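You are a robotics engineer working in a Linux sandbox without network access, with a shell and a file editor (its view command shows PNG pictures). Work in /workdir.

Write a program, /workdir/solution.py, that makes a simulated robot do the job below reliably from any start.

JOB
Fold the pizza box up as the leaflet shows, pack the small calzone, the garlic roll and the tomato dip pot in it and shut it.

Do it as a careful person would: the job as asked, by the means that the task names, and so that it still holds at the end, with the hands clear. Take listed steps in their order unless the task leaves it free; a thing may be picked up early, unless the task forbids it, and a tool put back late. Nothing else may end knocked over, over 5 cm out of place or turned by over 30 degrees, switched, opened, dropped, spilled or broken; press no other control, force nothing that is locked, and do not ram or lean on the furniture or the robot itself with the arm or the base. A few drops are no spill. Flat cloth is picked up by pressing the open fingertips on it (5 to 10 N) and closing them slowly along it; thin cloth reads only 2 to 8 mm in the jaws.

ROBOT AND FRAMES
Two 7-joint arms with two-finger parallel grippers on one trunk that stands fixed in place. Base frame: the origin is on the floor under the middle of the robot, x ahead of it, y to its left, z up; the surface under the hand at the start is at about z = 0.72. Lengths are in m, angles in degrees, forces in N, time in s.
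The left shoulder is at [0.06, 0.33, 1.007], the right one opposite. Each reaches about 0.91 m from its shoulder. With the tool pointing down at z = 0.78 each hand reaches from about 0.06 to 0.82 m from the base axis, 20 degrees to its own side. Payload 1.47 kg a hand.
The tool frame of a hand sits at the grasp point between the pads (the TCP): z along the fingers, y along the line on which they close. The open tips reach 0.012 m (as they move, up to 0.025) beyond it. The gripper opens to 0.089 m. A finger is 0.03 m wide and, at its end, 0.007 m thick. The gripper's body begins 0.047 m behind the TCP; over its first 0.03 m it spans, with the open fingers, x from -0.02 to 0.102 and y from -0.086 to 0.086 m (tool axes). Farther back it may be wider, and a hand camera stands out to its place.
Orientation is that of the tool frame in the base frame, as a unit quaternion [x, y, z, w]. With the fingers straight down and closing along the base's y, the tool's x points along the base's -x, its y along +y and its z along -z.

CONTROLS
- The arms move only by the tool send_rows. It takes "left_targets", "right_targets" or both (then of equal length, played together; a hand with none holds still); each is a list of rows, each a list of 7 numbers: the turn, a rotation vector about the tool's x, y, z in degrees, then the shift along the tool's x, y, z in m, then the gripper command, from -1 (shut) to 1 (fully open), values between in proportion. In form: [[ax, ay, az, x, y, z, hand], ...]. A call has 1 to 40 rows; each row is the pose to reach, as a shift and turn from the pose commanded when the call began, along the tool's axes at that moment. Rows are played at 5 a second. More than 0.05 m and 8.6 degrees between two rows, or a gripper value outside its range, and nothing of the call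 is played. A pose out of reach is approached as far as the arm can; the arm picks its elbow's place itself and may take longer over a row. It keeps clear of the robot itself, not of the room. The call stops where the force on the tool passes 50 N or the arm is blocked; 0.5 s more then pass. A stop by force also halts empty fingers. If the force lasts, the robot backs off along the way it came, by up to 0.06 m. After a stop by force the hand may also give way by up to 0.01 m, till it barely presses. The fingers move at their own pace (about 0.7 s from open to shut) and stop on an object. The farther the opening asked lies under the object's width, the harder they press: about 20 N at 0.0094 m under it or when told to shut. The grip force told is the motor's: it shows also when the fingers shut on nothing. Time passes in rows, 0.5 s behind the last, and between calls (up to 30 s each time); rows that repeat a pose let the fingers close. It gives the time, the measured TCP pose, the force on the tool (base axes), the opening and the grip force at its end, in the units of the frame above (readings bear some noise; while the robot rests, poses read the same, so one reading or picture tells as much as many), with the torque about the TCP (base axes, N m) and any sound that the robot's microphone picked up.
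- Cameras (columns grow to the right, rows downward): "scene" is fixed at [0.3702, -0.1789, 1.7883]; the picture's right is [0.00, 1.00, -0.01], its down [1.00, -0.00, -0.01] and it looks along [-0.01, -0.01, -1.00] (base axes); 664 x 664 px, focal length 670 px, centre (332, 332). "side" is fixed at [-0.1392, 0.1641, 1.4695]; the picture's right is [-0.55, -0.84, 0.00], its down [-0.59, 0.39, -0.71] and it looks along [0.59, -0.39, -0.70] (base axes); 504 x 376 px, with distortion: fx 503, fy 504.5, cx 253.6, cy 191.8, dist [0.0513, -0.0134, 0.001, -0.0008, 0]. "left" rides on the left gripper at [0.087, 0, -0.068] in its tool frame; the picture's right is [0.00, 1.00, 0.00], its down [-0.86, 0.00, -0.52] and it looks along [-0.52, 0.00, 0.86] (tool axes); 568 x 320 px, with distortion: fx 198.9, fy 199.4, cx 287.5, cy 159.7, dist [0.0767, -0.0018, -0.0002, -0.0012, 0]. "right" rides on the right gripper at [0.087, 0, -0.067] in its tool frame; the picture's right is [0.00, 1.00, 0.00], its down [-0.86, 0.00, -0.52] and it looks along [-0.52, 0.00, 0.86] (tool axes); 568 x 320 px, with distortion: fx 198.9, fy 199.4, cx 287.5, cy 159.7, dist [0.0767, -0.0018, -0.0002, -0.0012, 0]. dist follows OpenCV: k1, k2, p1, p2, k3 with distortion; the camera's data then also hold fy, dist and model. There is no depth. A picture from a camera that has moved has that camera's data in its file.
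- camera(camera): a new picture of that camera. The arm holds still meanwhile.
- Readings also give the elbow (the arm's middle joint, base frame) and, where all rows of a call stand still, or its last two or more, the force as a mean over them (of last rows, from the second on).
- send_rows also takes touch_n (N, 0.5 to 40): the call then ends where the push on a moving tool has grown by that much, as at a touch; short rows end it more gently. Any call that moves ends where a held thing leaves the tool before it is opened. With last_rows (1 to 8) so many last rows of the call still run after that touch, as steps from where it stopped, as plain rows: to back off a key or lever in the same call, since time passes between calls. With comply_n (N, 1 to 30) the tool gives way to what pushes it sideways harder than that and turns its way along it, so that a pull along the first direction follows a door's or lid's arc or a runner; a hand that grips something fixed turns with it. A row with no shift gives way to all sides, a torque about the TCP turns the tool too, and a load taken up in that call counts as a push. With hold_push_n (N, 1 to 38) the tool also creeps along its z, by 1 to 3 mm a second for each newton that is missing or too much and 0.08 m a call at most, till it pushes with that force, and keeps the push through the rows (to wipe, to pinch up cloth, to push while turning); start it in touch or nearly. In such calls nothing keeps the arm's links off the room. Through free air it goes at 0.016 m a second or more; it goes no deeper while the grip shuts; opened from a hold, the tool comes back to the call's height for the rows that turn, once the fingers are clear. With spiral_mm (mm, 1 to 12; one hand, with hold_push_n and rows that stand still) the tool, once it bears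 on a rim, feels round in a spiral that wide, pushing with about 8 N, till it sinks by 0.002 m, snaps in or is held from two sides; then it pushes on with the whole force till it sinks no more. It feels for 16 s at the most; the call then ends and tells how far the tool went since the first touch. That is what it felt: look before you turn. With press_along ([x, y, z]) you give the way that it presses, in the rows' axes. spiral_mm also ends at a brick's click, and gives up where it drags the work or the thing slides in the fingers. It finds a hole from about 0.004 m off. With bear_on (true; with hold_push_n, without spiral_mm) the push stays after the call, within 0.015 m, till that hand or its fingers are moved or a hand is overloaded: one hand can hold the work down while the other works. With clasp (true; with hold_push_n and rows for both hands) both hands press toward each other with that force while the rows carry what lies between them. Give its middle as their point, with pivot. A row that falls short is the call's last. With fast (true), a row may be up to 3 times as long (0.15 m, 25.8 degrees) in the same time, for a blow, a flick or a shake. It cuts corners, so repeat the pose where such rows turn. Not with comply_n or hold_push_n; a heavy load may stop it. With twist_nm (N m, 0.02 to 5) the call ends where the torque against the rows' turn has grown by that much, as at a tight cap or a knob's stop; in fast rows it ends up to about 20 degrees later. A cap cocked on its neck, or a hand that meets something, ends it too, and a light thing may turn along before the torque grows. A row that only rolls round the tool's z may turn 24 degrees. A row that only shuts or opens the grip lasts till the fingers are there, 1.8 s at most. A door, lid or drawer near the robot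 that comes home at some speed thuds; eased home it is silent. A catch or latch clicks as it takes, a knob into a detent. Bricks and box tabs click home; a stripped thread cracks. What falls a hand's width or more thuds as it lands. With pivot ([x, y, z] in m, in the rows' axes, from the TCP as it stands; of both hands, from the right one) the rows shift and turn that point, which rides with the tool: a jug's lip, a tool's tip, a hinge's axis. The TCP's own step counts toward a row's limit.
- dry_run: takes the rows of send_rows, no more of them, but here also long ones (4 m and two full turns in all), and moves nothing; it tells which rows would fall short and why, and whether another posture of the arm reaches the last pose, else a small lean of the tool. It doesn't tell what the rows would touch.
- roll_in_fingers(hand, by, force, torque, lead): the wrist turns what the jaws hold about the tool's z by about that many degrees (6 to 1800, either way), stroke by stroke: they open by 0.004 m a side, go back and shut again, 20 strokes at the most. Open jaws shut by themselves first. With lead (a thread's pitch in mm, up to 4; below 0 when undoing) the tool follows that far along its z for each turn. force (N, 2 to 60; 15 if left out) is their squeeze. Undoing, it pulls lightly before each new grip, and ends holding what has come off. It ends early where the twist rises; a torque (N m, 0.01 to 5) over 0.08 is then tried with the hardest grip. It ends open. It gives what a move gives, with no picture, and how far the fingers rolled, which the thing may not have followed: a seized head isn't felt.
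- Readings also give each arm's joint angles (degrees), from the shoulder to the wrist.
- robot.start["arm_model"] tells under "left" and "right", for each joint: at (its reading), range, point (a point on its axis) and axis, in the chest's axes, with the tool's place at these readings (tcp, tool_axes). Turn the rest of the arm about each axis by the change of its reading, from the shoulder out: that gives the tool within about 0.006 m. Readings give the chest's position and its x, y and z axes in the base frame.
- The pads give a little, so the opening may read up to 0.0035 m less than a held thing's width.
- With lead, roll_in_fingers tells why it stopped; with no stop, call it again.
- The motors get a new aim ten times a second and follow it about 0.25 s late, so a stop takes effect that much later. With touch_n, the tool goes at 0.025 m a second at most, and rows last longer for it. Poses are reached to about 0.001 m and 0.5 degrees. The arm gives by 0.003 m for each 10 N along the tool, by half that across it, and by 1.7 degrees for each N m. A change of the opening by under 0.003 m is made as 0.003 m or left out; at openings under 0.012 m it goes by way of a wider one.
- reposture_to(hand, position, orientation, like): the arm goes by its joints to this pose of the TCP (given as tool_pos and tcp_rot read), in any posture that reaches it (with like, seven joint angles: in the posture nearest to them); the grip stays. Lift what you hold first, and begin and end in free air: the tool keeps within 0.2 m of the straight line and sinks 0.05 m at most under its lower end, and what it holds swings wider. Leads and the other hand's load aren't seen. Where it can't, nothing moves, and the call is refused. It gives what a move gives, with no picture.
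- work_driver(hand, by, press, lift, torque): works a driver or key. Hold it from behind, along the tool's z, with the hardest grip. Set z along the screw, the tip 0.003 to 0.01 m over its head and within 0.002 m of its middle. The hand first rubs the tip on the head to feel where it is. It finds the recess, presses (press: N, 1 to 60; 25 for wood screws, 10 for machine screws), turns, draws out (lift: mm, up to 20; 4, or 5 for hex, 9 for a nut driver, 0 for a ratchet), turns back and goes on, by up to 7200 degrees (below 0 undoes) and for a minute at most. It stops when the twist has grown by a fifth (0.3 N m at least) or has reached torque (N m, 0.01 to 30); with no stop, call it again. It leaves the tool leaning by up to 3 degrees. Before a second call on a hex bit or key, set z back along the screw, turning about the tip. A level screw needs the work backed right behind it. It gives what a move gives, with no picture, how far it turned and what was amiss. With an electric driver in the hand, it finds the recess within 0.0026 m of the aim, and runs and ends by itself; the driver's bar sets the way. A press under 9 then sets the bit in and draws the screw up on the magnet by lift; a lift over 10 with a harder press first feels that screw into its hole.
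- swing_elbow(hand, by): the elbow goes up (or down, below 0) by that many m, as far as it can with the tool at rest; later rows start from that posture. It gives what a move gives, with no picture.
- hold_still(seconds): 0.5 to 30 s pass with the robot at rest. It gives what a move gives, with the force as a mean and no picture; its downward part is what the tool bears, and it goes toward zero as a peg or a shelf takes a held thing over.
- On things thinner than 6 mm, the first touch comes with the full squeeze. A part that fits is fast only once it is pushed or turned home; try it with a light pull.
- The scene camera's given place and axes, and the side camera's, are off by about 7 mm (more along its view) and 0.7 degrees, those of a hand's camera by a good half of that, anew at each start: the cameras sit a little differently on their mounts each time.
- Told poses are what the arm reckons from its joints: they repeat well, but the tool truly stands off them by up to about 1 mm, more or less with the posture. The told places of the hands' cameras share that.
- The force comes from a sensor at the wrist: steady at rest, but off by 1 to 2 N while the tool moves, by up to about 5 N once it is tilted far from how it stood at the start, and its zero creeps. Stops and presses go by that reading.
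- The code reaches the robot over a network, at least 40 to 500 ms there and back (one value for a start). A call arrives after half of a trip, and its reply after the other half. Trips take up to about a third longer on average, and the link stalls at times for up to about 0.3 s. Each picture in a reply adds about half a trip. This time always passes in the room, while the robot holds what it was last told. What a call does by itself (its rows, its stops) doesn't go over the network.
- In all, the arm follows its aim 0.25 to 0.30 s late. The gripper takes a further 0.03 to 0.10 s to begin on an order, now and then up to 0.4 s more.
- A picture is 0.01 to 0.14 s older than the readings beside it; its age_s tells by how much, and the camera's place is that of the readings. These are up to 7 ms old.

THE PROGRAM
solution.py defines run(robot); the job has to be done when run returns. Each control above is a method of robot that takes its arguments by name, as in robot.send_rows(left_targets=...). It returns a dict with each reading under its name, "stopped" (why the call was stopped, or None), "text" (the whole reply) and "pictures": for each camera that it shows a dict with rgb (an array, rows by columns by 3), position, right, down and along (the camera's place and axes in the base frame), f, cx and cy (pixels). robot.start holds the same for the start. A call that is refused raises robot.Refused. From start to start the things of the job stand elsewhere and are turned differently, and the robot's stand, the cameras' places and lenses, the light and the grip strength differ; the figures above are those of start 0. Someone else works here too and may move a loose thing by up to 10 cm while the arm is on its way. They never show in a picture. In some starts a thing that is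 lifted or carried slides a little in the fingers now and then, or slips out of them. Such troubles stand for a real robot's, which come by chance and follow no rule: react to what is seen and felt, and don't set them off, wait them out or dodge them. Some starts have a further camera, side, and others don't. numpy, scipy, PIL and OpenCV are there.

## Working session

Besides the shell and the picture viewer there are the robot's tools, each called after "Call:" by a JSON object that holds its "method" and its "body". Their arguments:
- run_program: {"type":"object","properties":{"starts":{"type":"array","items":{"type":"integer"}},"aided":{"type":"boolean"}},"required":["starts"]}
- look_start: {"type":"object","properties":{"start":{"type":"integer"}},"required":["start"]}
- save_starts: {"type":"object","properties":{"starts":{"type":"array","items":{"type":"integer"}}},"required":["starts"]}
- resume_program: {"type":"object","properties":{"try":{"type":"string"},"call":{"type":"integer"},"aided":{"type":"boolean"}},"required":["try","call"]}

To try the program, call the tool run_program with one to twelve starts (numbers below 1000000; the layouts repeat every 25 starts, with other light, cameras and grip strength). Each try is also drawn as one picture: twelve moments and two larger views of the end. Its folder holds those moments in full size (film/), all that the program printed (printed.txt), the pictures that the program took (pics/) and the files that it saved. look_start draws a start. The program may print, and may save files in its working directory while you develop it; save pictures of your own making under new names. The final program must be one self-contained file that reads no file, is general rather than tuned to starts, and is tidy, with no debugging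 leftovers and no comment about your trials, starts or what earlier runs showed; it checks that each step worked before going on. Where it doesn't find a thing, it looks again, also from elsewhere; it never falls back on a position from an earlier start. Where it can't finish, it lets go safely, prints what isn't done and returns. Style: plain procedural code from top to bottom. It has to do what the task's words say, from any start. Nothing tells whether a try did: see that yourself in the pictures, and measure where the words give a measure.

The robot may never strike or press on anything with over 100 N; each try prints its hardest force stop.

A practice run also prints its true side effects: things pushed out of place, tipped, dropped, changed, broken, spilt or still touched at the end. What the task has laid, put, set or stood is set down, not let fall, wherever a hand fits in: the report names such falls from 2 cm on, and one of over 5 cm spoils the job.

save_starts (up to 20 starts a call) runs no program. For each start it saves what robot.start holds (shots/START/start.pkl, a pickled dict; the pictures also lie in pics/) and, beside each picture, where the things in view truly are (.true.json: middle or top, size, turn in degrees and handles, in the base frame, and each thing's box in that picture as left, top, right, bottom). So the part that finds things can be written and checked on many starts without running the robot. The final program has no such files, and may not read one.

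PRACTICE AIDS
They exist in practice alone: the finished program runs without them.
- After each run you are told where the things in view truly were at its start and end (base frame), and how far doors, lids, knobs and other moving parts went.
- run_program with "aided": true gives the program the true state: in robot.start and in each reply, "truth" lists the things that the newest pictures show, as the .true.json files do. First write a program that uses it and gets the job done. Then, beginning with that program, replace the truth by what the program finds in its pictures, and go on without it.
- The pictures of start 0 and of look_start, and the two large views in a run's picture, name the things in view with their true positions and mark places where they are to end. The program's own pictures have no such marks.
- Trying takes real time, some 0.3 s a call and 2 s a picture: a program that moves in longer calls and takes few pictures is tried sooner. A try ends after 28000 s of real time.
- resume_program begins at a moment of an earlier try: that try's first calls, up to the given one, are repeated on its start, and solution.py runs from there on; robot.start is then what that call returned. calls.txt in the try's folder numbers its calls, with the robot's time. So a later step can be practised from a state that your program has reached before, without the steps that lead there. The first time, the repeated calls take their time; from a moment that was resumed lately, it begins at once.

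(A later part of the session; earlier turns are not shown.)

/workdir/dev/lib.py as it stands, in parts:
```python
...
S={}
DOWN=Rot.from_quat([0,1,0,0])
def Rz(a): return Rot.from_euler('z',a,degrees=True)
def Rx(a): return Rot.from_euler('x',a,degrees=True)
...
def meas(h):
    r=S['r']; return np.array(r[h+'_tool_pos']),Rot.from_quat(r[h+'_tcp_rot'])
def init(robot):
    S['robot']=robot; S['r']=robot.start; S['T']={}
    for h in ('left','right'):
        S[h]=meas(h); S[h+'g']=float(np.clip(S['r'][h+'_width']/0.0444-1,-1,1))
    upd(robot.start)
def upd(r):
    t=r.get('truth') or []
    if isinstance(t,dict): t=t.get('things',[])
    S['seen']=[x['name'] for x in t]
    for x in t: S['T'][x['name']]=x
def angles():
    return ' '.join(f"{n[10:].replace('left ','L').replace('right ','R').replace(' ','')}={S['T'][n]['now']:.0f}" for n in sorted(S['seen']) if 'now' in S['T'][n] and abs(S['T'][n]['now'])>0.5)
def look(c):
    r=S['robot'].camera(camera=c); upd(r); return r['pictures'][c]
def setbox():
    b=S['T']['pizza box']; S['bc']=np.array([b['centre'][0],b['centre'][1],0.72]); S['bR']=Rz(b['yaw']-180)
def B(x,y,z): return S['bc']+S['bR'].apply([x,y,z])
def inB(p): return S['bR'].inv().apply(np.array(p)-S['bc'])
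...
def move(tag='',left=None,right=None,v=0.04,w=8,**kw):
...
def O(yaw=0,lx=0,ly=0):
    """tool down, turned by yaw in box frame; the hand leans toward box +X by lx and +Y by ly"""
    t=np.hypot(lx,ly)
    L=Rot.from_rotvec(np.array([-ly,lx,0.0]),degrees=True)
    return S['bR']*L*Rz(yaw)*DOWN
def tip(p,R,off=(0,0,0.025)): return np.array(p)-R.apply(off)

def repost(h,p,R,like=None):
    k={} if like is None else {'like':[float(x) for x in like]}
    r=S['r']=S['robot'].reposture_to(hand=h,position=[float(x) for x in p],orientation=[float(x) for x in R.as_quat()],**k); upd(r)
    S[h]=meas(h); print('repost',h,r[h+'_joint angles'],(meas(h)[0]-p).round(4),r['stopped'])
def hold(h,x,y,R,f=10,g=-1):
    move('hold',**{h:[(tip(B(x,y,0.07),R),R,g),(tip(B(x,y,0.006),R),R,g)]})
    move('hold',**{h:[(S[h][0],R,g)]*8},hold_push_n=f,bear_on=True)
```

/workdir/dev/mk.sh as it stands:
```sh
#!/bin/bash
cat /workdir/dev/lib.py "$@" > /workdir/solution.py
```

Call:
{"method": "run_program", "body": {"starts": [0], "aided": true}}

```text
start 0: the program ran to its end; ended at 83 s after 29 calls; force stops 0; side effects: pizza box is still touched; picture: runs/008_start0/film.png
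truly, at the start (base frame, m): pizza box middle [0.404, -0.229, 0.721], turned 166.0 degrees; small calzone middle [0.524, 0.097, 0.748], turned -84.0 degrees; pizza box inside top [0.404, -0.231, 0.723], turned 166.0 degrees; garlic roll middle [0.405, 0.086, 0.748], turned 96.0 degrees; tomato dip pot middle [0.323, 0.078, 0.748], turned -84.0 degrees; pizza box left side middle [0.526, -0.26, 0.721], turned to 0.0 degrees (shut 90.0, open 0.0); serving board middle [0.44, 0.089, 0.726], turned -84.0 degrees; box leaflet middle [0.797, -0.219, 0.853], turned -76.0 degrees; pizza box left back ear middle [0.494, -0.387, 0.721], turned to 0.0 degrees (shut 90.0, open 0.0); pizza box left front ear middle [0.559, -0.132, 0.721], turned to -0.0 degrees (shut 90.0, open 0.0); pizza box inner wall middle [0.45, -0.05, 0.721], turned to 0.0 degrees (shut 90.0, open 0.0); pizza box back wall middle [0.372, -0.356, 0.721], turned to 0.0 degrees (shut 90.0, open 0.0); pizza box wall top middle [0.444, -0.076, 0.721], turned to -0.0 degrees (shut 90.0, open 0.0); pizza box front wall middle [0.437, -0.103, 0.721], turned to -0.0 degrees (shut 90.0, open 0.0); pizza box right front ear middle [0.316, -0.07, 0.721], turned to -0.0 degrees (shut 90.0, open 0.0); pizza box left lid wing middle [0.453, -0.51, 0.721], turned to 0.0 degrees (shut 90.0, open 0.0)
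truly, at the end (base frame, m): pizza box middle [0.406, -0.231, 0.721], turned 166.0 degrees; small calzone middle [0.524, 0.097, 0.748], turned -84.0 degrees; pizza box inside top [0.406, -0.233, 0.723], turned 166.0 degrees; garlic roll middle [0.405, 0.086, 0.748], turned 96.0 degrees; tomato dip pot middle [0.323, 0.078, 0.748], turned -84.0 degrees; pizza box right side middle [0.284, -0.2, 0.722], turned to 0.1 degrees (shut 90.0, open 0.0); pizza box left side middle [0.528, -0.262, 0.721], turned to 0.0 degrees (shut 90.0, open 0.0); pizza box front wall middle [0.438, -0.104, 0.721], turned to 0.0 degrees (shut 90.0, open 0.0); pizza box left front ear middle [0.56, -0.133, 0.722], turned to 0.0 degrees (shut 90.0, open 0.0); pizza box right back ear middle [0.253, -0.327, 0.722], turned to 0.1 degrees (shut 90.0, open 0.0); pizza box wall top middle [0.445, -0.077, 0.722], turned to -0.0 degrees (shut 90.0, open 0.0); pizza box inner wall middle [0.451, -0.051, 0.722], turned to -0.0 degrees (shut 90.0, open 0.0); pizza box right front ear middle [0.317, -0.072, 0.722], turned to 0.0 degrees (shut 90.0, open 0.0); pizza box back wall middle [0.374, -0.358, 0.721], turned to 0.0 degrees (shut 90.0, open 0.0); pizza box left back ear middle [0.496, -0.388, 0.722], turned to 0.0 degrees (shut 90.0, open 0.0); pizza box right lid wing middle [0.23, -0.454, 0.722], turned to 0.0 degrees (shut 90.0, open 0.0)
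truly, parts that move: pizza box left side turns from 90 (shut) to 0 (open) degrees: 0 at the start, 0 to 0 on the way, 0 at the end; pizza box left back ear turns from 90 (shut) to 0 (open) degrees: 0 at the start, 0 to 0 on the way, 0 at the end; pizza box left front ear turns from 90 (shut) to 0 (open) degrees: -0 at the start, -0 to -0 on the way, 0 at the end; pizza box inner wall turns from 90 (shut) to 0 (open) degrees: 0 at the start, 0 to 0 on the way, -0 at the end; pizza box back wall turns from 90 (shut) to 0 (open) degrees: 0 at the start, 0 to 0 on the way, 0 at the end; pizza box wall top turns from 90 (shut) to 0 (open) degrees: -0 at the start, -0 to -0 on the way, -0 at the end; pizza box front wall turns from 90 (shut) to 0 (open) degrees: -0 at the start, -0 to -0 on the way, 0 at the end; pizza box right front ear turns from 90 (shut) to 0 (open) degrees: -0 at the start, -0 to 0.1 on the way, 0 at the end
repost left [58.5, 29.8, -19.7, 77.6, 10.2, 74.2, 24.5] [ 0.0001 -0.0006  0.0004] None
 t=6.8 r at [-170.   -30.4  199.5] err [ 0.  -0.4 -0.5] F [ 0.  -0.2  0.5] w 0.0 16.1 
hold t=8.9 l at [49.2 51.8 30.1] err [-0.8  1.8 -0.9] F [ 0.  -0.2 -0.1] w 0.0 16.3 
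hold t=11.1 l at [50.5 50.6 27.2] err [ 0.5  0.6 -3.8] F [-2.1  1.9  9.1] w 0.0 13.5 
 t=12.7 r at [-150.   -30.1   31. ] err [ 0.  -0.1 -0.1] F [-0.2  0.   1. ] w 0.0 16.7 
card t=14.4 r at [-150.8  -29.7   27.4] err [-0.8  0.3  5.3] F [-0.   0.2  0.6] w 0.0 13.8  stopped in row 6 (right hand): touch
 t=16.2 r at [-168.5  -30.5   25.5] err [ 0.5 -0.5  0.1] F [-0.4  0.   0.6] w 0.0 16.5 
edge t=18.8 r at [-161.8  -31.    25.5] err [-6.8 -1.   0.1] F [-1.2 -0.3  0.7] w 0.0 16.3  stopped in row 10 (right hand): touch
arc3 t=20.4 r at [-161.3  -29.4   27.8] err [-0.   0.6 -0.1] F [-0.   0.1  0. ] w 0.0 16.2 
arc6 t=21.8 r at [-161.4  -29.5   30.3] err [-0.3  0.5 -0.1] F [-0.4 -0.1  0.5] w 0.0 16.2 
arc10 t=23.2 r at [-160.2  -29.4   33.6] err [ 0.3  0.6 -0.1] F [-0.8  0.   0.4] w 0.0 16.3 
arc20 t=25.2 r at [-158.7  -29.1   41.4] err [-0.2  0.9 -0.4] F [-0.4  0.1  0.5] w 0.0 16.3 
arc30 t=27.2 r at [-155.1  -29.6   49.6] err [-0.3  0.4  0.2] F [-0.4 -0.3  0.5] w 0.0 16.3 
arc40 t=29.2 r at [-149.7  -28.8   55.5] err [ 0.4  1.2 -0.8] F [-0.3 -0.2  0.3] w 0.0 16.5 

push-0.125 t=30.9 r at [-139.7  -29.    55.6] err [ 0.3  1.  -0.7] F [-0.4 -0.2  0.4] w 0.0 16.7 
back t=32.9 r at [-164.8  -29.4   55.9] err [ 0.2  0.6 -0.4] F [-0.3 -0.1  0.4] w 0.0 16.5 
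push-0.104 t=36.3 r at [-119.2  -29.6   56.4] err [-0.2  0.4  0.1] F [-0.6  0.   0.4] w 0.0 16.3 
back t=38.7 r at [-165.   -29.3   56.1] err [-0.   0.7 -0.2] F [-0.3 -0.1  0.4] w 0.0 16.1 
push-0.09 t=42.7 r at [-105.3  -29.6   56. ] err [-0.3  0.4 -0.3] F [-0.2  0.   0.5] w 0.0 16.5 
back t=45.3 r at [-164.7  -29.2   56.2] err [ 0.3  0.8 -0.1] F [-0.2 -0.   0.5] w 0.0 16.2 
push-0.075 t=50.1 r at [-90.  -29.4  56. ] err [ 0.   0.6 -0.3] F [-0.5  0.2  0.4] w 0.0 16.3 
back t=53.1 r at [-164.8  -29.7   56.4] err [0.2 0.3 0.1] F [-0.3 -0.1  0.8] w 0.0 16.2 
push-0.06 t=58.7 r at [-75.2 -29.2  44. ] err [-0.2  0.8 -0.1] F [-0.2 -0.3  0.5] w 0.0 16.6 
back t=61.9 r at [-164.7  -29.7   43.9] err [ 0.3  0.3 -0.2] F [-0.4  0.2  0.4] w 0.0 16.2
```

```bash
cd /workdir; cat > dev/e3.py <<'E'
def lift(h,R,g,edge,inn,off,F,tag,rise=0.02,v=0.001):
    """edge: box xy of the edge point, inn: inward unit dir, off: tool coords of contact point (tip corner)"""
    e=np.array(edge,float); n=np.array(inn,float)
    def at(d,z): return (tip(B(*(e+n*d),z),R,off),R,g)
    def cur(): 
        q=inB(meas(h)[0]+meas(h)[1].apply(off)); return (q[:2]-e)@n,q[2]
    move('',**{h:[at(0.012,0.08),at(0.012,0.007)]})
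    move('card',**{h:[at(0.012,-0.002)]},v=0.001,touch_n=2)
    z0=cur()[1]-0.002
    move('',**{h:[at(0.012,0.006),at(-0.004,0.006),at(-0.004,z0),at(-0.002,z0)]},v=0.005)
    pa=[float(x) for x in R.inv().apply(S['bR'].apply([*n,0]))]
    move('press',**{h:[(S[h][0],R,g)]*5},hold_push_n=F,press_along=pa)
    print(cur())
    move(tag,**{h:[(S[h][0]+[0,0,rise],R,g)]},v=v,hold_push_n=F,press_along=pa)
    print(cur()); look(h); print('=====',tag,angles())
    return at,cur
def run(robot):
    init(robot); setbox()
    repost('left',B(0.06,0.15,0.25),O(180))
    move('',right=[(B(-0.17,-0.03,0.2),O(0),-1)])
    hold('left',0.05,0.05,O(180),25)
    at,cur=lift('right',O(0),-1,(-0.1495,-0.03),(1,0),(-0.015,0,0.0241),5,'narrow5',0.008)
    move('',right=[at(-0.01,0.01),at(-0.01,0.08)])
    look('right'); print(angles())
    at,cur=lift('right',O(-90),-1,(-0.1495,-0.06),(1,0),(0,0.007,0.0241),5,'outer5',0.008)
    move('',right=[at(-0.01,0.01),at(-0.01,0.08)])
    look('right'); print(angles())
    at,cur=lift('right',O(-90,lx=-4),1,(-0.1495,-0.06),(1,0),(0,-0.0444,0.0123),5,'pad5',0.008)
    move('',right=[at(-0.01,0.01),at(-0.01,0.08)])
    look('right'); print(angles())
E
dev/mk.sh dev/e3.py
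```

```text
(no output)
```

Call:
{"method": "run_program", "body": {"starts": [0], "aided": true}}

```text
start 0: the program ran to its end; ended at 45 s after 28 calls; force stops 0; side effects: pizza box is still touched; picture: runs/009_start0/film.png
truly, at the start (base frame, m): pizza box middle [0.404, -0.229, 0.721], turned 166.0 degrees; small calzone middle [0.524, 0.097, 0.748], turned -84.0 degrees; pizza box inside top [0.404, -0.231, 0.723], turned 166.0 degrees; garlic roll middle [0.405, 0.086, 0.748], turned 96.0 degrees; tomato dip pot middle [0.323, 0.078, 0.748], turned -84.0 degrees; pizza box left side middle [0.526, -0.26, 0.721], turned to 0.0 degrees (shut 90.0, open 0.0); serving board middle [0.44, 0.089, 0.726], turned -84.0 degrees; box leaflet middle [0.797, -0.219, 0.853], turned -76.0 degrees; pizza box left back ear middle [0.494, -0.387, 0.721], turned to 0.0 degrees (shut 90.0, open 0.0); pizza box left front ear middle [0.559, -0.132, 0.721], turned to -0.0 degrees (shut 90.0, open 0.0); pizza box inner wall middle [0.45, -0.05, 0.721], turned to 0.0 degrees (shut 90.0, open 0.0); pizza box back wall middle [0.372, -0.356, 0.721], turned to 0.0 degrees (shut 90.0, open 0.0); pizza box wall top middle [0.444, -0.076, 0.721], turned to -0.0 degrees (shut 90.0, open 0.0); pizza box front wall middle [0.437, -0.103, 0.721], turned to -0.0 degrees (shut 90.0, open 0.0); pizza box right front ear middle [0.316, -0.07, 0.721], turned to -0.0 degrees (shut 90.0, open 0.0); pizza box left lid wing middle [0.453, -0.51, 0.721], turned to 0.0 degrees (shut 90.0, open 0.0)
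truly, at the end (base frame, m): pizza box middle [0.407, -0.233, 0.721], turned 166.0 degrees; small calzone middle [0.524, 0.097, 0.748], turned -84.0 degrees; pizza box inside top [0.407, -0.235, 0.723], turned 166.0 degrees; garlic roll middle [0.405, 0.086, 0.748], turned 96.0 degrees; tomato dip pot middle [0.323, 0.078, 0.748], turned -84.0 degrees; pizza box left side middle [0.529, -0.264, 0.722], turned to 0.1 degrees (shut 90.0, open 0.0); pizza box front wall middle [0.44, -0.106, 0.722], turned to 0.1 degrees (shut 90.0, open 0.0); pizza box right side middle [0.285, -0.202, 0.721], turned to 0.0 degrees (shut 90.0, open 0.0); pizza box left front ear middle [0.562, -0.136, 0.722], turned to 0.1 degrees (shut 90.0, open 0.0); pizza box right back ear middle [0.253, -0.328, 0.722], turned to 0.1 degrees (shut 90.0, open 0.0); pizza box wall top middle [0.446, -0.08, 0.722], turned to -0.0 degrees (shut 90.0, open 0.0); pizza box inner wall middle [0.453, -0.054, 0.722], turned to -0.0 degrees (shut 90.0, open 0.0); pizza box back wall middle [0.375, -0.36, 0.721], turned to 0.0 degrees (shut 90.0, open 0.0); pizza box right front ear middle [0.318, -0.074, 0.722], turned to 0.1 degrees (shut 90.0, open 0.0); pizza box left back ear middle [0.496, -0.39, 0.722], turned to 0.1 degrees (shut 90.0, open 0.0); pizza box right lid wing middle [0.23, -0.456, 0.722], turned to -0.0 degrees (shut 90.0, open 0.0)
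truly, parts that move: pizza box left side turns from 90 (shut) to 0 (open) degrees: 0 at the start, 0 to 0.1 on the way, 0.1 at the end; pizza box left back ear turns from 90 (shut) to 0 (open) degrees: 0 at the start, 0 to 0.1 on the way, 0.1 at the end; pizza box left front ear turns from 90 (shut) to 0 (open) degrees: -0 at the start, -0 to 0.1 on the way, 0.1 at the end; pizza box inner wall turns from 90 (shut) to 0 (open) degrees: 0 at the start, 0 to 0 on the way, -0 at the end; pizza box back wall turns from 90 (shut) to 0 (open) degrees: 0 at the start, 0 to 0 on the way, 0 at the end; pizza box wall top turns from 90 (shut) to 0 (open) degrees: -0 at the start, -0 to -0 on the way, -0 at the end; pizza box front wall turns from 90 (shut) to 0 (open) degrees: -0 at the start, -0 to 0.1 on the way, 0.1 at the end; pizza box right front ear turns from 90 (shut) to 0 (open) degrees: -0 at the start, -0 to 0.1 on the way, 0.1 at the end
2  0.0001] None
 t=6.8 r at [-169.9  -30.4  199.5] err [ 0.1 -0.4 -0.5] F [ 0.  -0.2  0.6] w 0.0 16.3 
hold t=8.9 l at [50.  51.  30.5] err [ 0.   1.  -0.5] F [-0.2 -0.1  0.2] w 0.0 16.1 
hold t=11.1 l at [53.3 47.9 26.9] err [ 3.3 -2.1 -4.1] F [-5.6  4.7 25.2] w 0.0 14.0 
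 t=12.7 r at [-152.5  -29.6   31. ] err [ 0.   0.4 -0.1] F [-0.5  0.1  0.6] w 0.0 16.3 
card t=14.4 r at [-152.9  -29.3   27.6] err [-0.4  0.7  5.5] F [-0.5  0.2  0.4] w 0.0 16.1  stopped in row 6 (right hand): touch
 t=16.4 r at [-166.   -30.5   25.6] err [ 0.5 -0.5 -0. ] F [-0.2 -0.   0.6] w 0.0 16.1 
press t=18.0 r at [-161.2  -31.1   25. ] err [ 5.3 -1.1 -0.6] F [-5.4 -0.3  3. ] w 0.0 14.1 
(np.float64(0.003201785791900724), np.float64(0.000814852294286461))
narrow5 t=20.2 r at [-156.9  -30.4   33.6] err [4.2 0.7 0.6] F [0.4 0.1 0.1] w 0.0 16.1 Rside=1
(np.float64(0.00758446580797037), np.float64(0.009500000000000062))
===== narrow5 Rside=1
 t=21.5 r at [-174.5  -30.   104.3] err [-0.  -0.   0.2] F [-0.1 -0.   0.5] w 0.0 16.2 Rside=1
Rside=1
 t=25.0 r at [-144.3  -60.3   30.6] err [ 0.2 -0.3 -0.5] F [-0.3 -0.2  0.7] w 0.0 16.1 Rside=1
card t=26.7 r at [-144.4  -60.3   27.5] err [ 0.1 -0.3  5.4] F [-0.5 -0.1  0.5] w 0.0 15.8  stopped in row 6 (right hand): touch
 t=29.5 r at [-159.2  -60.    25.3] err [-0.7  0.  -0.2] F [-0.1 -0.   0.6] w 0.0 16.2 
press t=31.1 r at [-150.5  -59.4   26.6] err [8.  0.6 1.1] F [-3.4 -0.7  5.7] w 0.0 16.3 
(np.float64(0.005993308646135953), np.float64(0.0025000000000000573))
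outer5 t=33.3 r at [-139.2  -60.3   33.6] err [11.4 -0.9 -1. ] F [-0.1  0.1  0.4] w 0.0 16.0 
(np.float64(0.01734342131407554), np.float64(0.009500000000000062))
===== outer5 
 t=35.0 r at [-167.1  -59.3  104. ] err [-0.6  0.7 -0.1] F [-0.1 -0.   0.5] w 0.0 16.6 

 t=36.5 r at [-94.4 -59.5  22.2] err [-0.3  0.5 -0.2] F [-0.2  0.1  0.3] w 0.0888 0.0 
card t=38.1 r at [-94.4 -59.4  18.6] err [-0.4  0.6  5.2] F [-0.1 -0.2  0.4] w 0.0888 0.1  stopped in row 5 (right hand): touch
 t=40.1 r at [-107.7  -59.9   16.3] err [ 0.4  0.1 -0.4] F [-0.3 -0.3  0.5] w 0.0888 0.1 
press t=41.8 r at [-100.8  -60.1   17. ] err [ 7.3 -0.1  0.3] F [-3.5 -0.7  4.5] w 0.0888 0.1 
(np.float64(0.005149213205145942), np.float64(0.0020750096744291953))
pad5 t=44.0 r at [-88.1 -60.2  24.4] err [12.7 -0.1 -0.6] F [-0.4  0.1  0.1] w 0.0888 0.1 
(np.float64(0.018160392764286437), np.float64(0.008619400702583156))
===== pad5 
 t=45.3 r at [-116.4  -59.5   95.5] err [-0.3  0.5  0.1] F [-0.1 -0.2  0.6] w 0.0888 0.0
```

```bash
cd /workdir
cat > dev/e4.py <<'E'
def run(robot):
    init(robot); setbox()
    repost('left',B(-0.03,0.15,0.25),O(0))
    repost('right',B(0.15,-0.1,0.2),O(180))
    hold('left',-0.03,0.05,O(0),20)
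    look('right'); look('scene'); setbox()
    h='right'
    def rd(tag):
        r=S['r']; print(tag,(inB(meas(h)[0]+meas(h)[1].apply(off))*1000).round(1),S['bR'].inv().apply(r[h+'_ft_force']).round(1),r[h+'_finger_force'],angles())
    import io,contextlib
    def q(*a,**k):
        with contextlib.redirect_stdout(io.StringIO()): move(*a,**k)
    for name,R,g,off in (('narrow',O(180),-1,(-0.015,0,0.0241)),('pad',O(-90,lx=4),1,(0,0.0444,0.0123))):
        def at(x,z,y=-0.05): return (tip(B(x,y,z),R,off),R,g)
        q(right=[at(0.135,0.05),at(0.135,0.007)])
        q(right=[at(0.135,-0.002)],v=0.001,touch_n=2); rd('card')
        q(right=[(S[h][0],R,g)]*6,hold_push_n=4); rd('press')
        zc=inB(meas(h)[0]+R.apply(off))[2]
        q(right=[(S[h][0]+S['bR'].apply([0,0.01,0]),R,g)],v=0.001,hold_push_n=4); rd('drag')
        q(right=[at(0.135,0.007),at(0.155,0.007),at(0.155,zc-0.0025)],v=0.004); rd('down')
        for x in (0.151,0.150,0.149,0.148,0.147):
            q(right=[at(x,zc-0.0025)]*3); rd(f'x{x}')
            if S['bR'].inv().apply(S['r'][h+'_ft_force'])[0]>4: break
        for z in (1,2,3,4,6,8):
            q(right=[at(x-0.048*(1-np.sqrt(1-(z/48)**2)),zc-0.0025+z/1000)]*3); rd(f'z{z}')
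        q(right=[at(0.16,0.012),at(0.16,0.08)]); rd('away')
E
dev/mk.sh dev/e4.py
```

```text
(no output)
```

Call:
{"method": "run_program", "body": {"starts": [0], "aided": true}}

```text
start 0: the program ran to its end; ended at 61 s after 39 calls; force stops 0; side effects: pizza box is still touched; picture: runs/010_start0/film.png
truly, at the start (base frame, m): pizza box middle [0.404, -0.229, 0.721], turned 166.0 degrees; small calzone middle [0.524, 0.097, 0.748], turned -84.0 degrees; pizza box inside top [0.404, -0.231, 0.723], turned 166.0 degrees; garlic roll middle [0.405, 0.086, 0.748], turned 96.0 degrees; tomato dip pot middle [0.323, 0.078, 0.748], turned -84.0 degrees; pizza box left side middle [0.526, -0.26, 0.721], turned to 0.0 degrees (shut 90.0, open 0.0); serving board middle [0.44, 0.089, 0.726], turned -84.0 degrees; box leaflet middle [0.797, -0.219, 0.853], turned -76.0 degrees; pizza box left back ear middle [0.494, -0.387, 0.721], turned to 0.0 degrees (shut 90.0, open 0.0); pizza box left front ear middle [0.559, -0.132, 0.721], turned to -0.0 degrees (shut 90.0, open 0.0); pizza box inner wall middle [0.45, -0.05, 0.721], turned to 0.0 degrees (shut 90.0, open 0.0); pizza box back wall middle [0.372, -0.356, 0.721], turned to 0.0 degrees (shut 90.0, open 0.0); pizza box wall top middle [0.444, -0.076, 0.721], turned to -0.0 degrees (shut 90.0, open 0.0); pizza box front wall middle [0.437, -0.103, 0.721], turned to -0.0 degrees (shut 90.0, open 0.0); pizza box right front ear middle [0.316, -0.07, 0.721], turned to -0.0 degrees (shut 90.0, open 0.0); pizza box left lid wing middle [0.453, -0.51, 0.721], turned to 0.0 degrees (shut 90.0, open 0.0)
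truly, at the end (base frame, m): pizza box middle [0.406, -0.233, 0.721], turned 165.0 degrees; small calzone middle [0.524, 0.097, 0.748], turned -84.0 degrees; pizza box inside top [0.405, -0.234, 0.723], turned 165.0 degrees; garlic roll middle [0.405, 0.086, 0.748], turned 96.0 degrees; tomato dip pot middle [0.323, 0.078, 0.748], turned -84.0 degrees; pizza box front wall middle [0.439, -0.106, 0.722], turned to 0.0 degrees (shut 90.0, open 0.0); pizza box left side middle [0.527, -0.265, 0.722], turned to 0.3 degrees (shut 90.0, open 0.0); pizza box right side middle [0.284, -0.201, 0.722], turned to 0.1 degrees (shut 90.0, open 0.0); pizza box wall top middle [0.446, -0.08, 0.722], turned to -0.0 degrees (shut 90.0, open 0.0); pizza box left back ear middle [0.494, -0.39, 0.722], turned to 0.1 degrees (shut 90.0, open 0.0); pizza box right front ear middle [0.318, -0.073, 0.722], turned to 0.0 degrees (shut 90.0, open 0.0); pizza box inner wall middle [0.452, -0.054, 0.722], turned to -0.0 degrees (shut 90.0, open 0.0); pizza box back wall middle [0.372, -0.359, 0.721], turned to 0.0 degrees (shut 90.0, open 0.0); pizza box left front ear middle [0.56, -0.136, 0.722], turned to 0.0 degrees (shut 90.0, open 0.0); pizza box right back ear middle [0.251, -0.327, 0.722], turned to 0.0 degrees (shut 90.0, open 0.0); pizza box left lid wing middle [0.452, -0.513, 0.722], turned to 0.0 degrees (shut 90.0, open 0.0)
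truly, parts that move: pizza box left side turns from 90 (shut) to 0 (open) degrees: 0 at the start, 0 to 6.9 on the way, 0.3 at the end; pizza box left back ear turns from 90 (shut) to 0 (open) degrees: 0 at the start, 0 to 0.1 on the way, 0.1 at the end; pizza box left front ear turns from 90 (shut) to 0 (open) degrees: -0 at the start, -0 to -0 on the way, 0 at the end; pizza box inner wall turns from 90 (shut) to 0 (open) degrees: 0 at the start, 0 to 0 on the way, -0 at the end; pizza box back wall turns from 90 (shut) to 0 (open) degrees: 0 at the start, 0 to 0 on the way, 0 at the end; pizza box wall top turns from 90 (shut) to 0 (open) degrees: -0 at the start, -0 to -0 on the way, -0 at the end; pizza box front wall turns from 90 (shut) to 0 (open) degrees: -0 at the start, -0 to -0 on the way, 0 at the end; pizza box right front ear turns from 90 (shut) to 0 (open) degrees: -0 at the start, -0 to -0 on the way, 0 at the end
repost left [39.5, 13.1, 10.8, 100.6, -2.8, 66.7, -142.8] [-0.0002 -0.0004 -0.0014] None
repost right [13.0, 2.5, -17.3, 122.2, 1.1, 55.4, 9.3] [0.     0.     0.0001] None
hold t=7.0 l at [-29.9  49.2  33. ] err [ 0.1 -0.8  2. ] F [-0.2  0.   0.3] w 0.0 16.1 
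hold t=9.2 l at [-27.4  47.   27. ] err [ 2.6 -3.  -4. ] F [-4.8  4.5 20. ] w 0.0 14.6 
card [133.8 -49.7   3.7] [-0.2  0.1  0.5] 16.1 
press [134.9 -50.2   3.3] [-0.9 -0.5  3.8] 14.1 
drag [135.4 -41.9   3.3] [-0.1 -2.1  4.4] 14.1 
down [154.6 -48.3   0.5] [-0.5 -0.8  2.6] 16.4 
x0.151 [150.6 -48.2   0.7] [ 0.8 -0.4  2.6] 15.9 
x0.15 [149.6 -48.2   0.4] [ 1.  -0.2  2.6] 16.1 
x0.149 [149.1 -48.3   0.4] [2.7 0.  2.3] 13.6 
x0.148 [149.  -48.3   0.4] [5.2 0.6 1. ] 13.8 
z1 [148.8 -48.7   0.9] [5.6 0.4 0.6] 14.6 Lside=1
z2 [148.8 -48.7   1.3] [ 4.7 -0.6  0.6] 13.9 Lside=1
z3 [148.8 -48.9   2.1] [ 5.2 -0.5  0. ] 14.4 Lside=2
z4 [148.7 -48.8   2.9] [ 4.9 -0.5 -0.7] 13.9 Lside=3
z6 [148.4 -49.    5.1] [ 5.1 -0.8 -1.5] 13.6 Lside=5
z8 [147.7 -49.1   8.2] [-0.2 -0.3  0.2] 15.9 Lside=1
away [159.7 -48.3  78.5] [ 0.1 -0.4  0.6] 17.0 Lside=1
card [134.3 -48.4   3.4] [-0.3 -0.3  0.8] 0.1 
press [135.6 -48.1   2.9] [-0.4 -0.1  3.6] 0.0 
drag [135.9 -40.    2.1] [ 0.1 -2.2  3.9] 1.2 
down [154.6 -48.1   0.5] [-0.1 -0.   3.7] 0.7 
x0.151 [152.  -48.5   0.4] [1.5 0.6 3.1] 0.1 
x0.15 [150.5 -48.1   0.5] [ 1.3 -0.2  3.4] 0.4 
x0.149 [150.1 -48.2   0.5] [1.5 0.2 3.6] 0.3 
x0.148 [148.8 -48.4   0.6] [2.  0.4 3.1] 0.6 
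x0.147 [148.6 -48.4   0.6] [ 4.  -0.3  2.3] 0.5 
z1 [148.4 -48.7   0.7] [ 3.5 -0.5  1.5] 0.4 
z2 [148.1 -48.7   1. ] [ 4.5 -0.5  0.2] 0.0 Lside=1
z3 [148.1 -48.7   1.5] [ 4.7 -0.4  0. ] 0.7 Lside=1
z4 [148.  -48.8   2.8] [ 4.4 -0.3 -0.3] 0.4 Lside=3
z6 [148.1 -48.8   4.5] [ 4.7 -0.5 -1.1] 0.1 Lside=5
z8 [147.6 -49.1   6.2] [ 4.9 -0.  -1.8] 0.5 Lside=7
away [158.8 -48.4  78.6] [-0.4 -0.3  0.9] 0.2
```

```bash
cd /workdir
cat >> dev/lib.py <<'E'
import io,contextlib
def q(*a,**k):
    with contextlib.redirect_stdout(io.StringIO()) as o: r=move('',*a,**k)
    if 'reach' in o.getvalue() or 'limit' in o.getvalue() or 'blocked' in o.getvalue() or 'ound' in o.getvalue(): print(o.getvalue())
    return r
def rd(tag,h,off=(0,0,0.0241)):
    r=S['r']; print(tag,(inB(meas(h)[0]+meas(h)[1].apply(off))*1000).round(1),S['bR'].inv().apply(r[h+'_ft_force']).round(1),angles())
E
cat > dev/e5.py <<'E'
def run(robot):
    init(robot); setbox()
    repost('left',B(-0.03,0.15,0.25),O(0))
    repost('right',B(0.15,-0.1,0.2),O(180))
    hold('left',-0.04,0.02,O(0),25)
    look('right'); look('scene'); setbox()
    h='right'
    R,g,off=O(180),-1,(-0.015,0,0.0241)
    def at(x,z,y=-0.02): return (tip(B(x,y,z),R,off),R,g)
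    q(right=[at(0.155,0.05),at(0.155,0.005)])
    q(right=[at(0.155,0.0)]*3,v=0.002); rd('down',h,off)
    x=0.150
    while True:
        q(right=[at(x,0.0)]*3); rd(f'x{x:.3f}',h,off)
        if S['bR'].inv().apply(S['r'][h+'_ft_force'])[0]>10 or x<0.14: break
        x-=0.001
    for a in (4,8,12,16,20,25,30,40):
        t=np.radians(a); z=0.048*np.sin(t)
        q(right=[at(x-0.048*(1-np.cos(t)),z)]*3,v=0.003); rd(f'a{a}',h,off)
    for x in (0.135,0.12,0.103,0.095,0.085,0.075,0.065):
        z=0.03 if x>0.08 else 0.02
        q(right=[at(x,z)]*3,v=0.005); rd(f'push{x}',h,off)
        q(right=[at(0.16,z)]*4,v=0.015); rd('   back',h,off)
    for s in (5,25): S['r']=robot.hold_still(seconds=s); upd(S['r']); rd('wait',h,off)
    look('right');look('side')
E
dev/mk.sh dev/e5.py
```

```text
(no output)
```

Call:
{"method": "run_program", "body": {"starts": [0], "aided": true}}

```text
start 0: the program ran to its end; ended at 106 s after 42 calls; force stops 0; side effects: pizza box is still touched; picture: runs/011_start0/film.png
truly, at the start (base frame, m): pizza box middle [0.404, -0.229, 0.721], turned 166.0 degrees; small calzone middle [0.524, 0.097, 0.748], turned -84.0 degrees; pizza box inside top [0.404, -0.231, 0.723], turned 166.0 degrees; garlic roll middle [0.405, 0.086, 0.748], turned 96.0 degrees; tomato dip pot middle [0.323, 0.078, 0.748], turned -84.0 degrees; pizza box left side middle [0.526, -0.26, 0.721], turned to 0.0 degrees (shut 90.0, open 0.0); serving board middle [0.44, 0.089, 0.726], turned -84.0 degrees; box leaflet middle [0.797, -0.219, 0.853], turned -76.0 degrees; pizza box left back ear middle [0.494, -0.387, 0.721], turned to 0.0 degrees (shut 90.0, open 0.0); pizza box left front ear middle [0.559, -0.132, 0.721],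 turned to -0.0 degrees (shut 90.0, open 0.0); pizza box inner wall middle [0.45, -0.05, 0.721], turned to 0.0 degrees (shut 90.0, open 0.0); pizza box back wall middle [0.372, -0.356, 0.721], turned to 0.0 degrees (shut 90.0, open 0.0); pizza box wall top middle [0.444, -0.076, 0.721], turned to -0.0 degrees (shut 90.0, open 0.0); pizza box front wall middle [0.437, -0.103, 0.721], turned to -0.0 degrees (shut 90.0, open 0.0); pizza box right front ear middle [0.316, -0.07, 0.721], turned to -0.0 degrees (shut 90.0, open 0.0); pizza box left lid wing middle [0.453, -0.51, 0.721], turned to 0.0 degrees (shut 90.0, open 0.0)
truly, at the end (base frame, m): pizza box middle [0.405, -0.234, 0.721], turned 165.0 degrees; small calzone middle [0.524, 0.097, 0.748], turned -84.0 degrees; pizza box inside top [0.405, -0.235, 0.723], turned 165.0 degrees; garlic roll middle [0.405, 0.086, 0.748], turned 96.0 degrees; tomato dip pot middle [0.323, 0.078, 0.748], turned -84.0 degrees; pizza box left side middle [0.527, -0.266, 0.721], turned to 0.0 degrees (shut 90.0, open 0.0); pizza box right side middle [0.284, -0.202, 0.722], turned to 0.1 degrees (shut 90.0, open 0.0); pizza box front wall middle [0.439, -0.107, 0.722], turned to 0.0 degrees (shut 90.0, open 0.0); pizza box left back ear middle [0.494, -0.391, 0.722], turned to 0.1 degrees (shut 90.0, open 0.0); pizza box right front ear middle [0.317, -0.074, 0.722], turned to 0.0 degrees (shut 90.0, open 0.0); pizza box wall top middle [0.445, -0.081, 0.722], turned to -0.0 degrees (shut 90.0, open 0.0); pizza box back wall middle [0.372, -0.36, 0.721], turned to 0.0 degrees (shut 90.0, open 0.0); pizza box left front ear middle [0.56, -0.137, 0.722], turned to -0.0 degrees (shut 90.0, open 0.0); pizza box inner wall middle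 [0.452, -0.055, 0.722], turned to -0.0 degrees (shut 90.0, open 0.0); pizza box right back ear middle [0.251, -0.328, 0.722], turned to 0.1 degrees (shut 90.0, open 0.0); box leaflet middle [0.797, -0.219, 0.853], turned -76.0 degrees
truly, parts that move: pizza box left side turns from 90 (shut) to 0 (open) degrees: 0 at the start, 0 to 14.7 on the way, 0 at the end; pizza box left back ear turns from 90 (shut) to 0 (open) degrees: 0 at the start, 0 to 0.1 on the way, 0.1 at the end; pizza box left front ear turns from 90 (shut) to 0 (open) degrees: -0 at the start, -0 to -0 on the way, -0 at the end; pizza box inner wall turns from 90 (shut) to 0 (open) degrees: 0 at the start, 0 to 0 on the way, -0 at the end; pizza box back wall turns from 90 (shut) to 0 (open) degrees: 0 at the start, 0 to 0 on the way, 0 at the end; pizza box wall top turns from 90 (shut) to 0 (open) degrees: -0 at the start, -0 to -0 on the way, -0 at the end; pizza box front wall turns from 90 (shut) to 0 (open) degrees: -0 at the start, -0 to -0 on the way, 0 at the end; pizza box right front ear turns from 90 (shut) to 0 (open) degrees: -0 at the start, -0 to -0 on the way, 0 at the end
repost left [39.5, 13.1, 10.8, 100.6, -2.8, 66.7, -142.8] [-0.0002 -0.0004 -0.0014] None
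repost right [13.0, 2.5, -17.3, 122.2, 1.1, 55.4, 9.3] [0.     0.     0.0001] None
hold t=8.0 l at [-39.1  19.7  33.7] err [ 0.9 -0.3  2.7] F [-0.1  0.1  0. ] w 0.0 15.9 
hold t=10.2 l at [-36.6  17.   26.8] err [ 3.4 -3.  -4.2] F [-6.4  7.4 25.2] w 0.0 14.2 
down [154.9 -20.6   0.5] [ 0.6 -0.2  1.7] 
x0.150 [149.7 -20.2   0.5] [ 0.3 -0.3  2. ] 
x0.149 [149.2 -20.3   0.5] [ 1.6 -0.3  2.1] 
x0.148 [149.2 -20.4   0.6] [3.1 0.1 1.7] 
x0.147 [149.1 -20.4   0.5] [ 5.7 -0.4  0.4] 
x0.146 [149.1 -20.4   0.8] [7.5 0.  0.5] 
x0.145 [149.1 -20.6   1.2] [8.6 0.2 0.6] Lside=1
x0.144 [149.1 -20.9   1.2] [9.9 0.4 0.5] Lside=1
x0.143 [148.9 -21.    1.5] [11.4 -0.4  0.4] Lside=1
a4 [148.6 -21.5   4.3] [11.8 -0.3 -0.9] Lside=4
a8 [148.2 -21.7   7.2] [11.4 -1.7 -1.6] Lside=8
a12 [147.4 -21.7  10.3] [11.9 -1.7 -2.7] Lside=12
a16 [146.6 -22.   13.6] [12.3 -1.4 -2.4] Lside=15
a20 [139.2 -20.6  16.3] [-0.3 -0.1  0.7] 
a25 [137.8 -20.5  20.4] [-0.2 -0.   0.5] 
a30 [136.1 -20.6  24.1] [-0.2 -0.1  0.4] 
a40 [131.2 -20.8  31.1] [-0.1 -0.   0.5] 
push0.135 [134.5 -20.6  30.1] [-0.3  0.   0.5] 
   back [159.1 -20.5  29.6] [-0.6 -0.2  0.4] 
push0.12 [119.8 -20.2  29.9] [-0.2 -0.3  0.7] 
   back [159.7 -20.2  30.1] [-0.5 -0.   0.3] 
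push0.103 [102.9 -20.1  30.2] [-0.2 -0.1  0.3] 
   back [159.7 -20.1  29.8] [-0.2 -0.3  0.4] 
push0.095 [ 94.6 -20.6  30.1] [0.1 0.  0.8] 
   back [159.3 -19.7  29.9] [-0.7 -0.3  0.6] 
push0.085 [ 85.2 -21.5  30.3] [-0.5 -0.2  0.8] 
   back [159.5 -20.7  30.1] [-0.6  0.3  0.4] 
push0.075 [ 74.4 -20.4  20.2] [-0.   0.1  0.3] 
   back [159.5 -20.6  20.3] [-0.5 -0.   0.6] 
push0.065 [ 64.3 -20.5  20.1] [-0.8 -0.3  0.2] 
   back [159.6 -20.4  19.6] [-0.5 -0.1  0.7] 
wait [159.5 -20.5  19.6] [-0.5 -0.   0.8] 
wait [159.5 -20.5  19.6] [-0.3  0.2  0.7]
```

```bash
cd /workdir
sed -i 's/O(0),25)/O(0),35)/; s/\[0\]>10 or x<0.14/[0]>21 or x<0.13/; s/x-=0.001/x-=0.002/; s/(4,8,12,16,20,25,30,40)/(8,16,20,24,28,32,36,40,45)/' dev/e5.py; dev/mk.sh dev/e5.py
```

```text
(no output)
```

Call:
{"method": "run_program", "body": {"starts": [0], "aided": true}}

```text
start 0: the program ran to its end; ended at 114 s after 46 calls; force stops 1, the hardest at 50 N; side effects: pizza box is still touched; picture: runs/012_start0/film.png
truly, at the start (base frame, m): pizza box middle [0.404, -0.229, 0.721], turned 166.0 degrees; small calzone middle [0.524, 0.097, 0.748], turned -84.0 degrees; pizza box inside top [0.404, -0.231, 0.723], turned 166.0 degrees; garlic roll middle [0.405, 0.086, 0.748], turned 96.0 degrees; tomato dip pot middle [0.323, 0.078, 0.748], turned -84.0 degrees; pizza box left side middle [0.526, -0.26, 0.721], turned to 0.0 degrees (shut 90.0, open 0.0); serving board middle [0.44, 0.089, 0.726], turned -84.0 degrees; box leaflet middle [0.797, -0.219, 0.853], turned -76.0 degrees; pizza box left back ear middle [0.494, -0.387, 0.721], turned to 0.0 degrees (shut 90.0, open 0.0); pizza box left front ear middle [0.559, -0.132, 0.721], turned to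 -0.0 degrees (shut 90.0, open 0.0); pizza box inner wall middle [0.45, -0.05, 0.721], turned to 0.0 degrees (shut 90.0, open 0.0); pizza box back wall middle [0.372, -0.356, 0.721], turned to 0.0 degrees (shut 90.0, open 0.0); pizza box wall top middle [0.444, -0.076, 0.721], turned to -0.0 degrees (shut 90.0, open 0.0); pizza box front wall middle [0.437, -0.103, 0.721], turned to -0.0 degrees (shut 90.0, open 0.0); pizza box right front ear middle [0.316, -0.07, 0.721], turned to -0.0 degrees (shut 90.0, open 0.0); pizza box left lid wing middle [0.453, -0.51, 0.721], turned to 0.0 degrees (shut 90.0, open 0.0)
truly, at the end (base frame, m): pizza box middle [0.387, -0.231, 0.721], turned 166.0 degrees; small calzone middle [0.524, 0.097, 0.748], turned -84.0 degrees; pizza box inside top [0.387, -0.233, 0.723], turned 166.0 degrees; garlic roll middle [0.405, 0.086, 0.748], turned 96.0 degrees; tomato dip pot middle [0.323, 0.078, 0.748], turned -84.0 degrees; pizza box left side middle [0.509, -0.261, 0.722], turned to 0.0 degrees (shut 90.0, open 0.0); pizza box right side middle [0.265, -0.201, 0.722], turned to 0.2 degrees (shut 90.0, open 0.0); pizza box front wall middle [0.419, -0.104, 0.722], turned to 0.0 degrees (shut 90.0, open 0.0); pizza box left back ear middle [0.478, -0.387, 0.722], turned to 0.0 degrees (shut 90.0, open 0.0); pizza box wall top middle [0.425, -0.077, 0.722], turned to -0.0 degrees (shut 90.0, open 0.0); pizza box back wall middle [0.356, -0.358, 0.721], turned to 0.0 degrees (shut 90.0, open 0.0); pizza box right front ear middle [0.297, -0.072, 0.722], turned to 0.0 degrees (shut 90.0, open 0.0); pizza box inner wall middle [0.431, -0.051, 0.722], turned to -0.0 degrees (shut 90.0, open 0.0); pizza box left front ear middle [0.541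, -0.132, 0.722], turned to 0.0 degrees (shut 90.0, open 0.0); pizza box right back ear middle [0.234, -0.327, 0.722], turned to 0.2 degrees (shut 90.0, open 0.0); box leaflet middle [0.797, -0.219, 0.853], turned -76.0 degrees
truly, parts that move: pizza box left side turns from 90 (shut) to 0 (open) degrees: 0 at the start, 0 to 2.1 on the way, 0 at the end; pizza box left back ear turns from 90 (shut) to 0 (open) degrees: 0 at the start, 0 to 0.1 on the way, 0 at the end; pizza box left front ear turns from 90 (shut) to 0 (open) degrees: -0 at the start, -0 to -0 on the way, 0 at the end; pizza box inner wall turns from 90 (shut) to 0 (open) degrees: 0 at the start, 0 to 0 on the way, -0 at the end; pizza box back wall turns from 90 (shut) to 0 (open) degrees: 0 at the start, 0 to 0.1 on the way, 0 at the end; pizza box wall top turns from 90 (shut) to 0 (open) degrees: -0 at the start, -0 to -0 on the way, -0 at the end; pizza box front wall turns from 90 (shut) to 0 (open) degrees: -0 at the start, -0 to 0.1 on the way, 0 at the end; pizza box right front ear turns from 90 (shut) to 0 (open) degrees: -0 at the start, -0 to -0 on the way, 0 at the end
repost left [39.3, 12.8, 10.8, 100.9, -2.7, 66.5, -143.1] [ 0.0009  0.0011 -0.0005] None
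repost right [15.6, 2.6, -20.0, 122.1, 1.4, 55.5, 8.8] [ 0.0001 -0.0005 -0.0001] None
hold t=8.8 l at [-41.3  18.8  31.8] err [-1.3 -1.2  0.8] F [-0.2 -0.   0. ] w 0.0 16.1 
hold t=11.0 l at [-38.1  15.1  26.7] err [ 1.9 -4.9 -4.3] F [-9.5 10.3 34.8] w 0.0 14.0 
down [155.5 -20.2   0.7] [0.1 0.2 1.5] 
x0.150 [151.2 -20.5   0.4] [1.1 0.3 3.1] 
x0.148 [149.4 -20.7   0.3] [2.1 0.3 3.2] 
x0.146 [149.4 -20.9   0.3] [ 6.1 -0.   1.4] 
x0.144 [149.8 -20.8   1. ] [9.5 0.8 0.9] Lside=1
x0.142 [149.8 -20.8   2.2] [12.   0.2  0.6] Lside=2
 t=22.4 r at [162.1 -22.   26.2] err [ 7.1 -2.   2.1] F [-0.4 -0.1  0.6] w 0.0 16.4  stopped in row 3 (left hand): the force on the tool passed its limit at 50 N (the readings are from after the stop); the commanded pose is now the mea

x0.140 [147.7 -22.    1.8] [-0.4 -0.1  0.6] 
x0.138 [140.3 -20.4   1.1] [ 1.3 -0.8  1.1] 
x0.136 [137.1 -20.    1.3] [ 0.3 -0.   0.7] 
x0.134 [135.1 -19.5   2.2] [0.7 0.2 0.4] 
x0.132 [133.1 -20.1   2.1] [ 0.9 -0.2  0.7] 
x0.130 [130.7 -19.3   2.1] [ 0.  -0.1  0.5] 
a8 [131.1 -19.5   8.2] [-0.3  0.2  0.4] 
a16 [129.5 -19.9  15.1] [-0.5  0.1  0.4] 
a20 [128.1 -19.5  18. ] [-0.3 -0.1  0.2] 
a24 [126.8 -19.6  21.4] [-0.3  0.   0.3] 
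a28 [125.8 -19.8  24.7] [-0.2  0.   0.1] 
a32 [123.6 -20.   27.2] [-0.  -0.4  0.3] 
a36 [121.2 -19.3  30.4] [-0.1 -0.3  0.4] 
a40 [119.4 -19.7  32.9] [-0.4  0.   0.2] 
a45 [117.3 -20.3  35.4] [-0.8 -0.3  0.1] 
push0.135 [135.6 -19.4  31.7] [-0.3  0.1  0.5] 
   back [160.4 -19.5  31.6] [-0.3 -0.4  0.3] 
push0.12 [120.6 -19.9  32. ] [-0.3  0.   0.2] 
   back [160.8 -19.4  32.6] [-0.5  0.2  0.5] 
push0.103 [104.1 -19.7  31.5] [-0.4 -0.3  0.4] 
   back [161.1 -20.1  32.1] [-0.3  0.4  0.4] 
push0.095 [ 95.9 -19.3  32. ] [-0.4  0.1  0.7] 
   back [160.6 -19.4  32. ] [-0.4 -0.2  0.4] 
push0.085 [ 86.  -20.1  31.5] [-0.2  0.   0.7] 
   back [161.  -19.7  31.7] [-0.2  0.1  0.6] 
push0.075 [ 76.  -19.5  21.8] [-0.1  0.1  0.3] 
   back [160.9 -19.6  22.1] [-0.3  0.   0.7] 
push0.065 [ 65.7 -19.5  21.4] [-0.3 -0.3  0.3] 
   back [161.1 -19.7  21.6] [-0.1  0.2  0.5] 
wait [161.  -19.7  21.6] [-0.3  0.   0.6] 
wait [161.1 -19.7  21.6] [-0.2  0.3  0.7]
```

```bash
cd /workdir
cat > dev/e6.py <<'E'
def run(robot):
    init(robot); setbox()
    repost('left',B(-0.03,0.15,0.25),O(0))
    repost('right',B(0.15,-0.1,0.2),O(180))
    hold('left',-0.04,0.0,O(0),18)
    look('right'); look('scene'); setbox()
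    h='right'; g=0.125; d=0.0285; tz=0.023
    offA=(-0.015,d,tz); offB=(-0.015,-d,tz)
    def at(x,z,lead,lift,y=0.0):
        # x,z of finger B's corner; A is ahead by lead and above by lift
        R=S['bR']*Rz(-np.degrees(lead/(2*d)))*Rx(-np.degrees(lift/(2*d)))*Rz(180)*DOWN
        return (tip(B(x,y+d,z),R,offB),R,g)
    def rr(t): rd(t+' A',h,offA); rd(t+' B',h,offB)
    q(right=[at(0.158,0.05,0.003,0),at(0.158,0.005,0.003,0)])
    q(right=[at(0.158,0.0,0.003,0)]*3,v=0.002); rr('down')
    x=0.153
    while True:
        q(right=[at(x,0.0,0.003,0)]*3); rd(f'x{x:.3f}',h,offA)
        if S['bR'].inv().apply(S['r'][h+'_ft_force'])[0]>6 or x<0.14: break
        x-=0.0015
    q(right=[at(x,0.0,0.003,0.002),at(x,0.0,0.003,0.004),at(x,0.0005,0.003,0.006)]); rr('lift')
    q(right=[at(x-0.002,0.0005,0.001,0.006),at(x-0.0035,0.0005,-0.001,0.006),at(x-0.004,0.0005,-0.004,0.006)]); rr('swap')
    x-=0.005
    for a in (12,18,24,30,36,45):
        t=np.radians(a); z=0.048*np.sin(t)-0.005
        q(right=[at(x-0.048*(1-np.cos(t)),z,-0.004,0.003)]*3,v=0.003); rd(f'a{a}',h,offB)
    for x in (0.13,0.103,0.095,0.085,0.075,0.065):
        z=0.025 if x>0.08 else 0.02
        q(right=[at(x,z,0,0)]*3,v=0.005); rd(f'push{x}',h,offB)
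        q(right=[at(0.155,z,0,0)]*4,v=0.015); rd('   back',h,offB)
    for s in (5,25): S['r']=robot.hold_still(seconds=s); upd(S['r']); rd('wait',h,offB)
    look('right');look('side')
E
dev/mk.sh dev/e6.py
```

```text
(no output)
```

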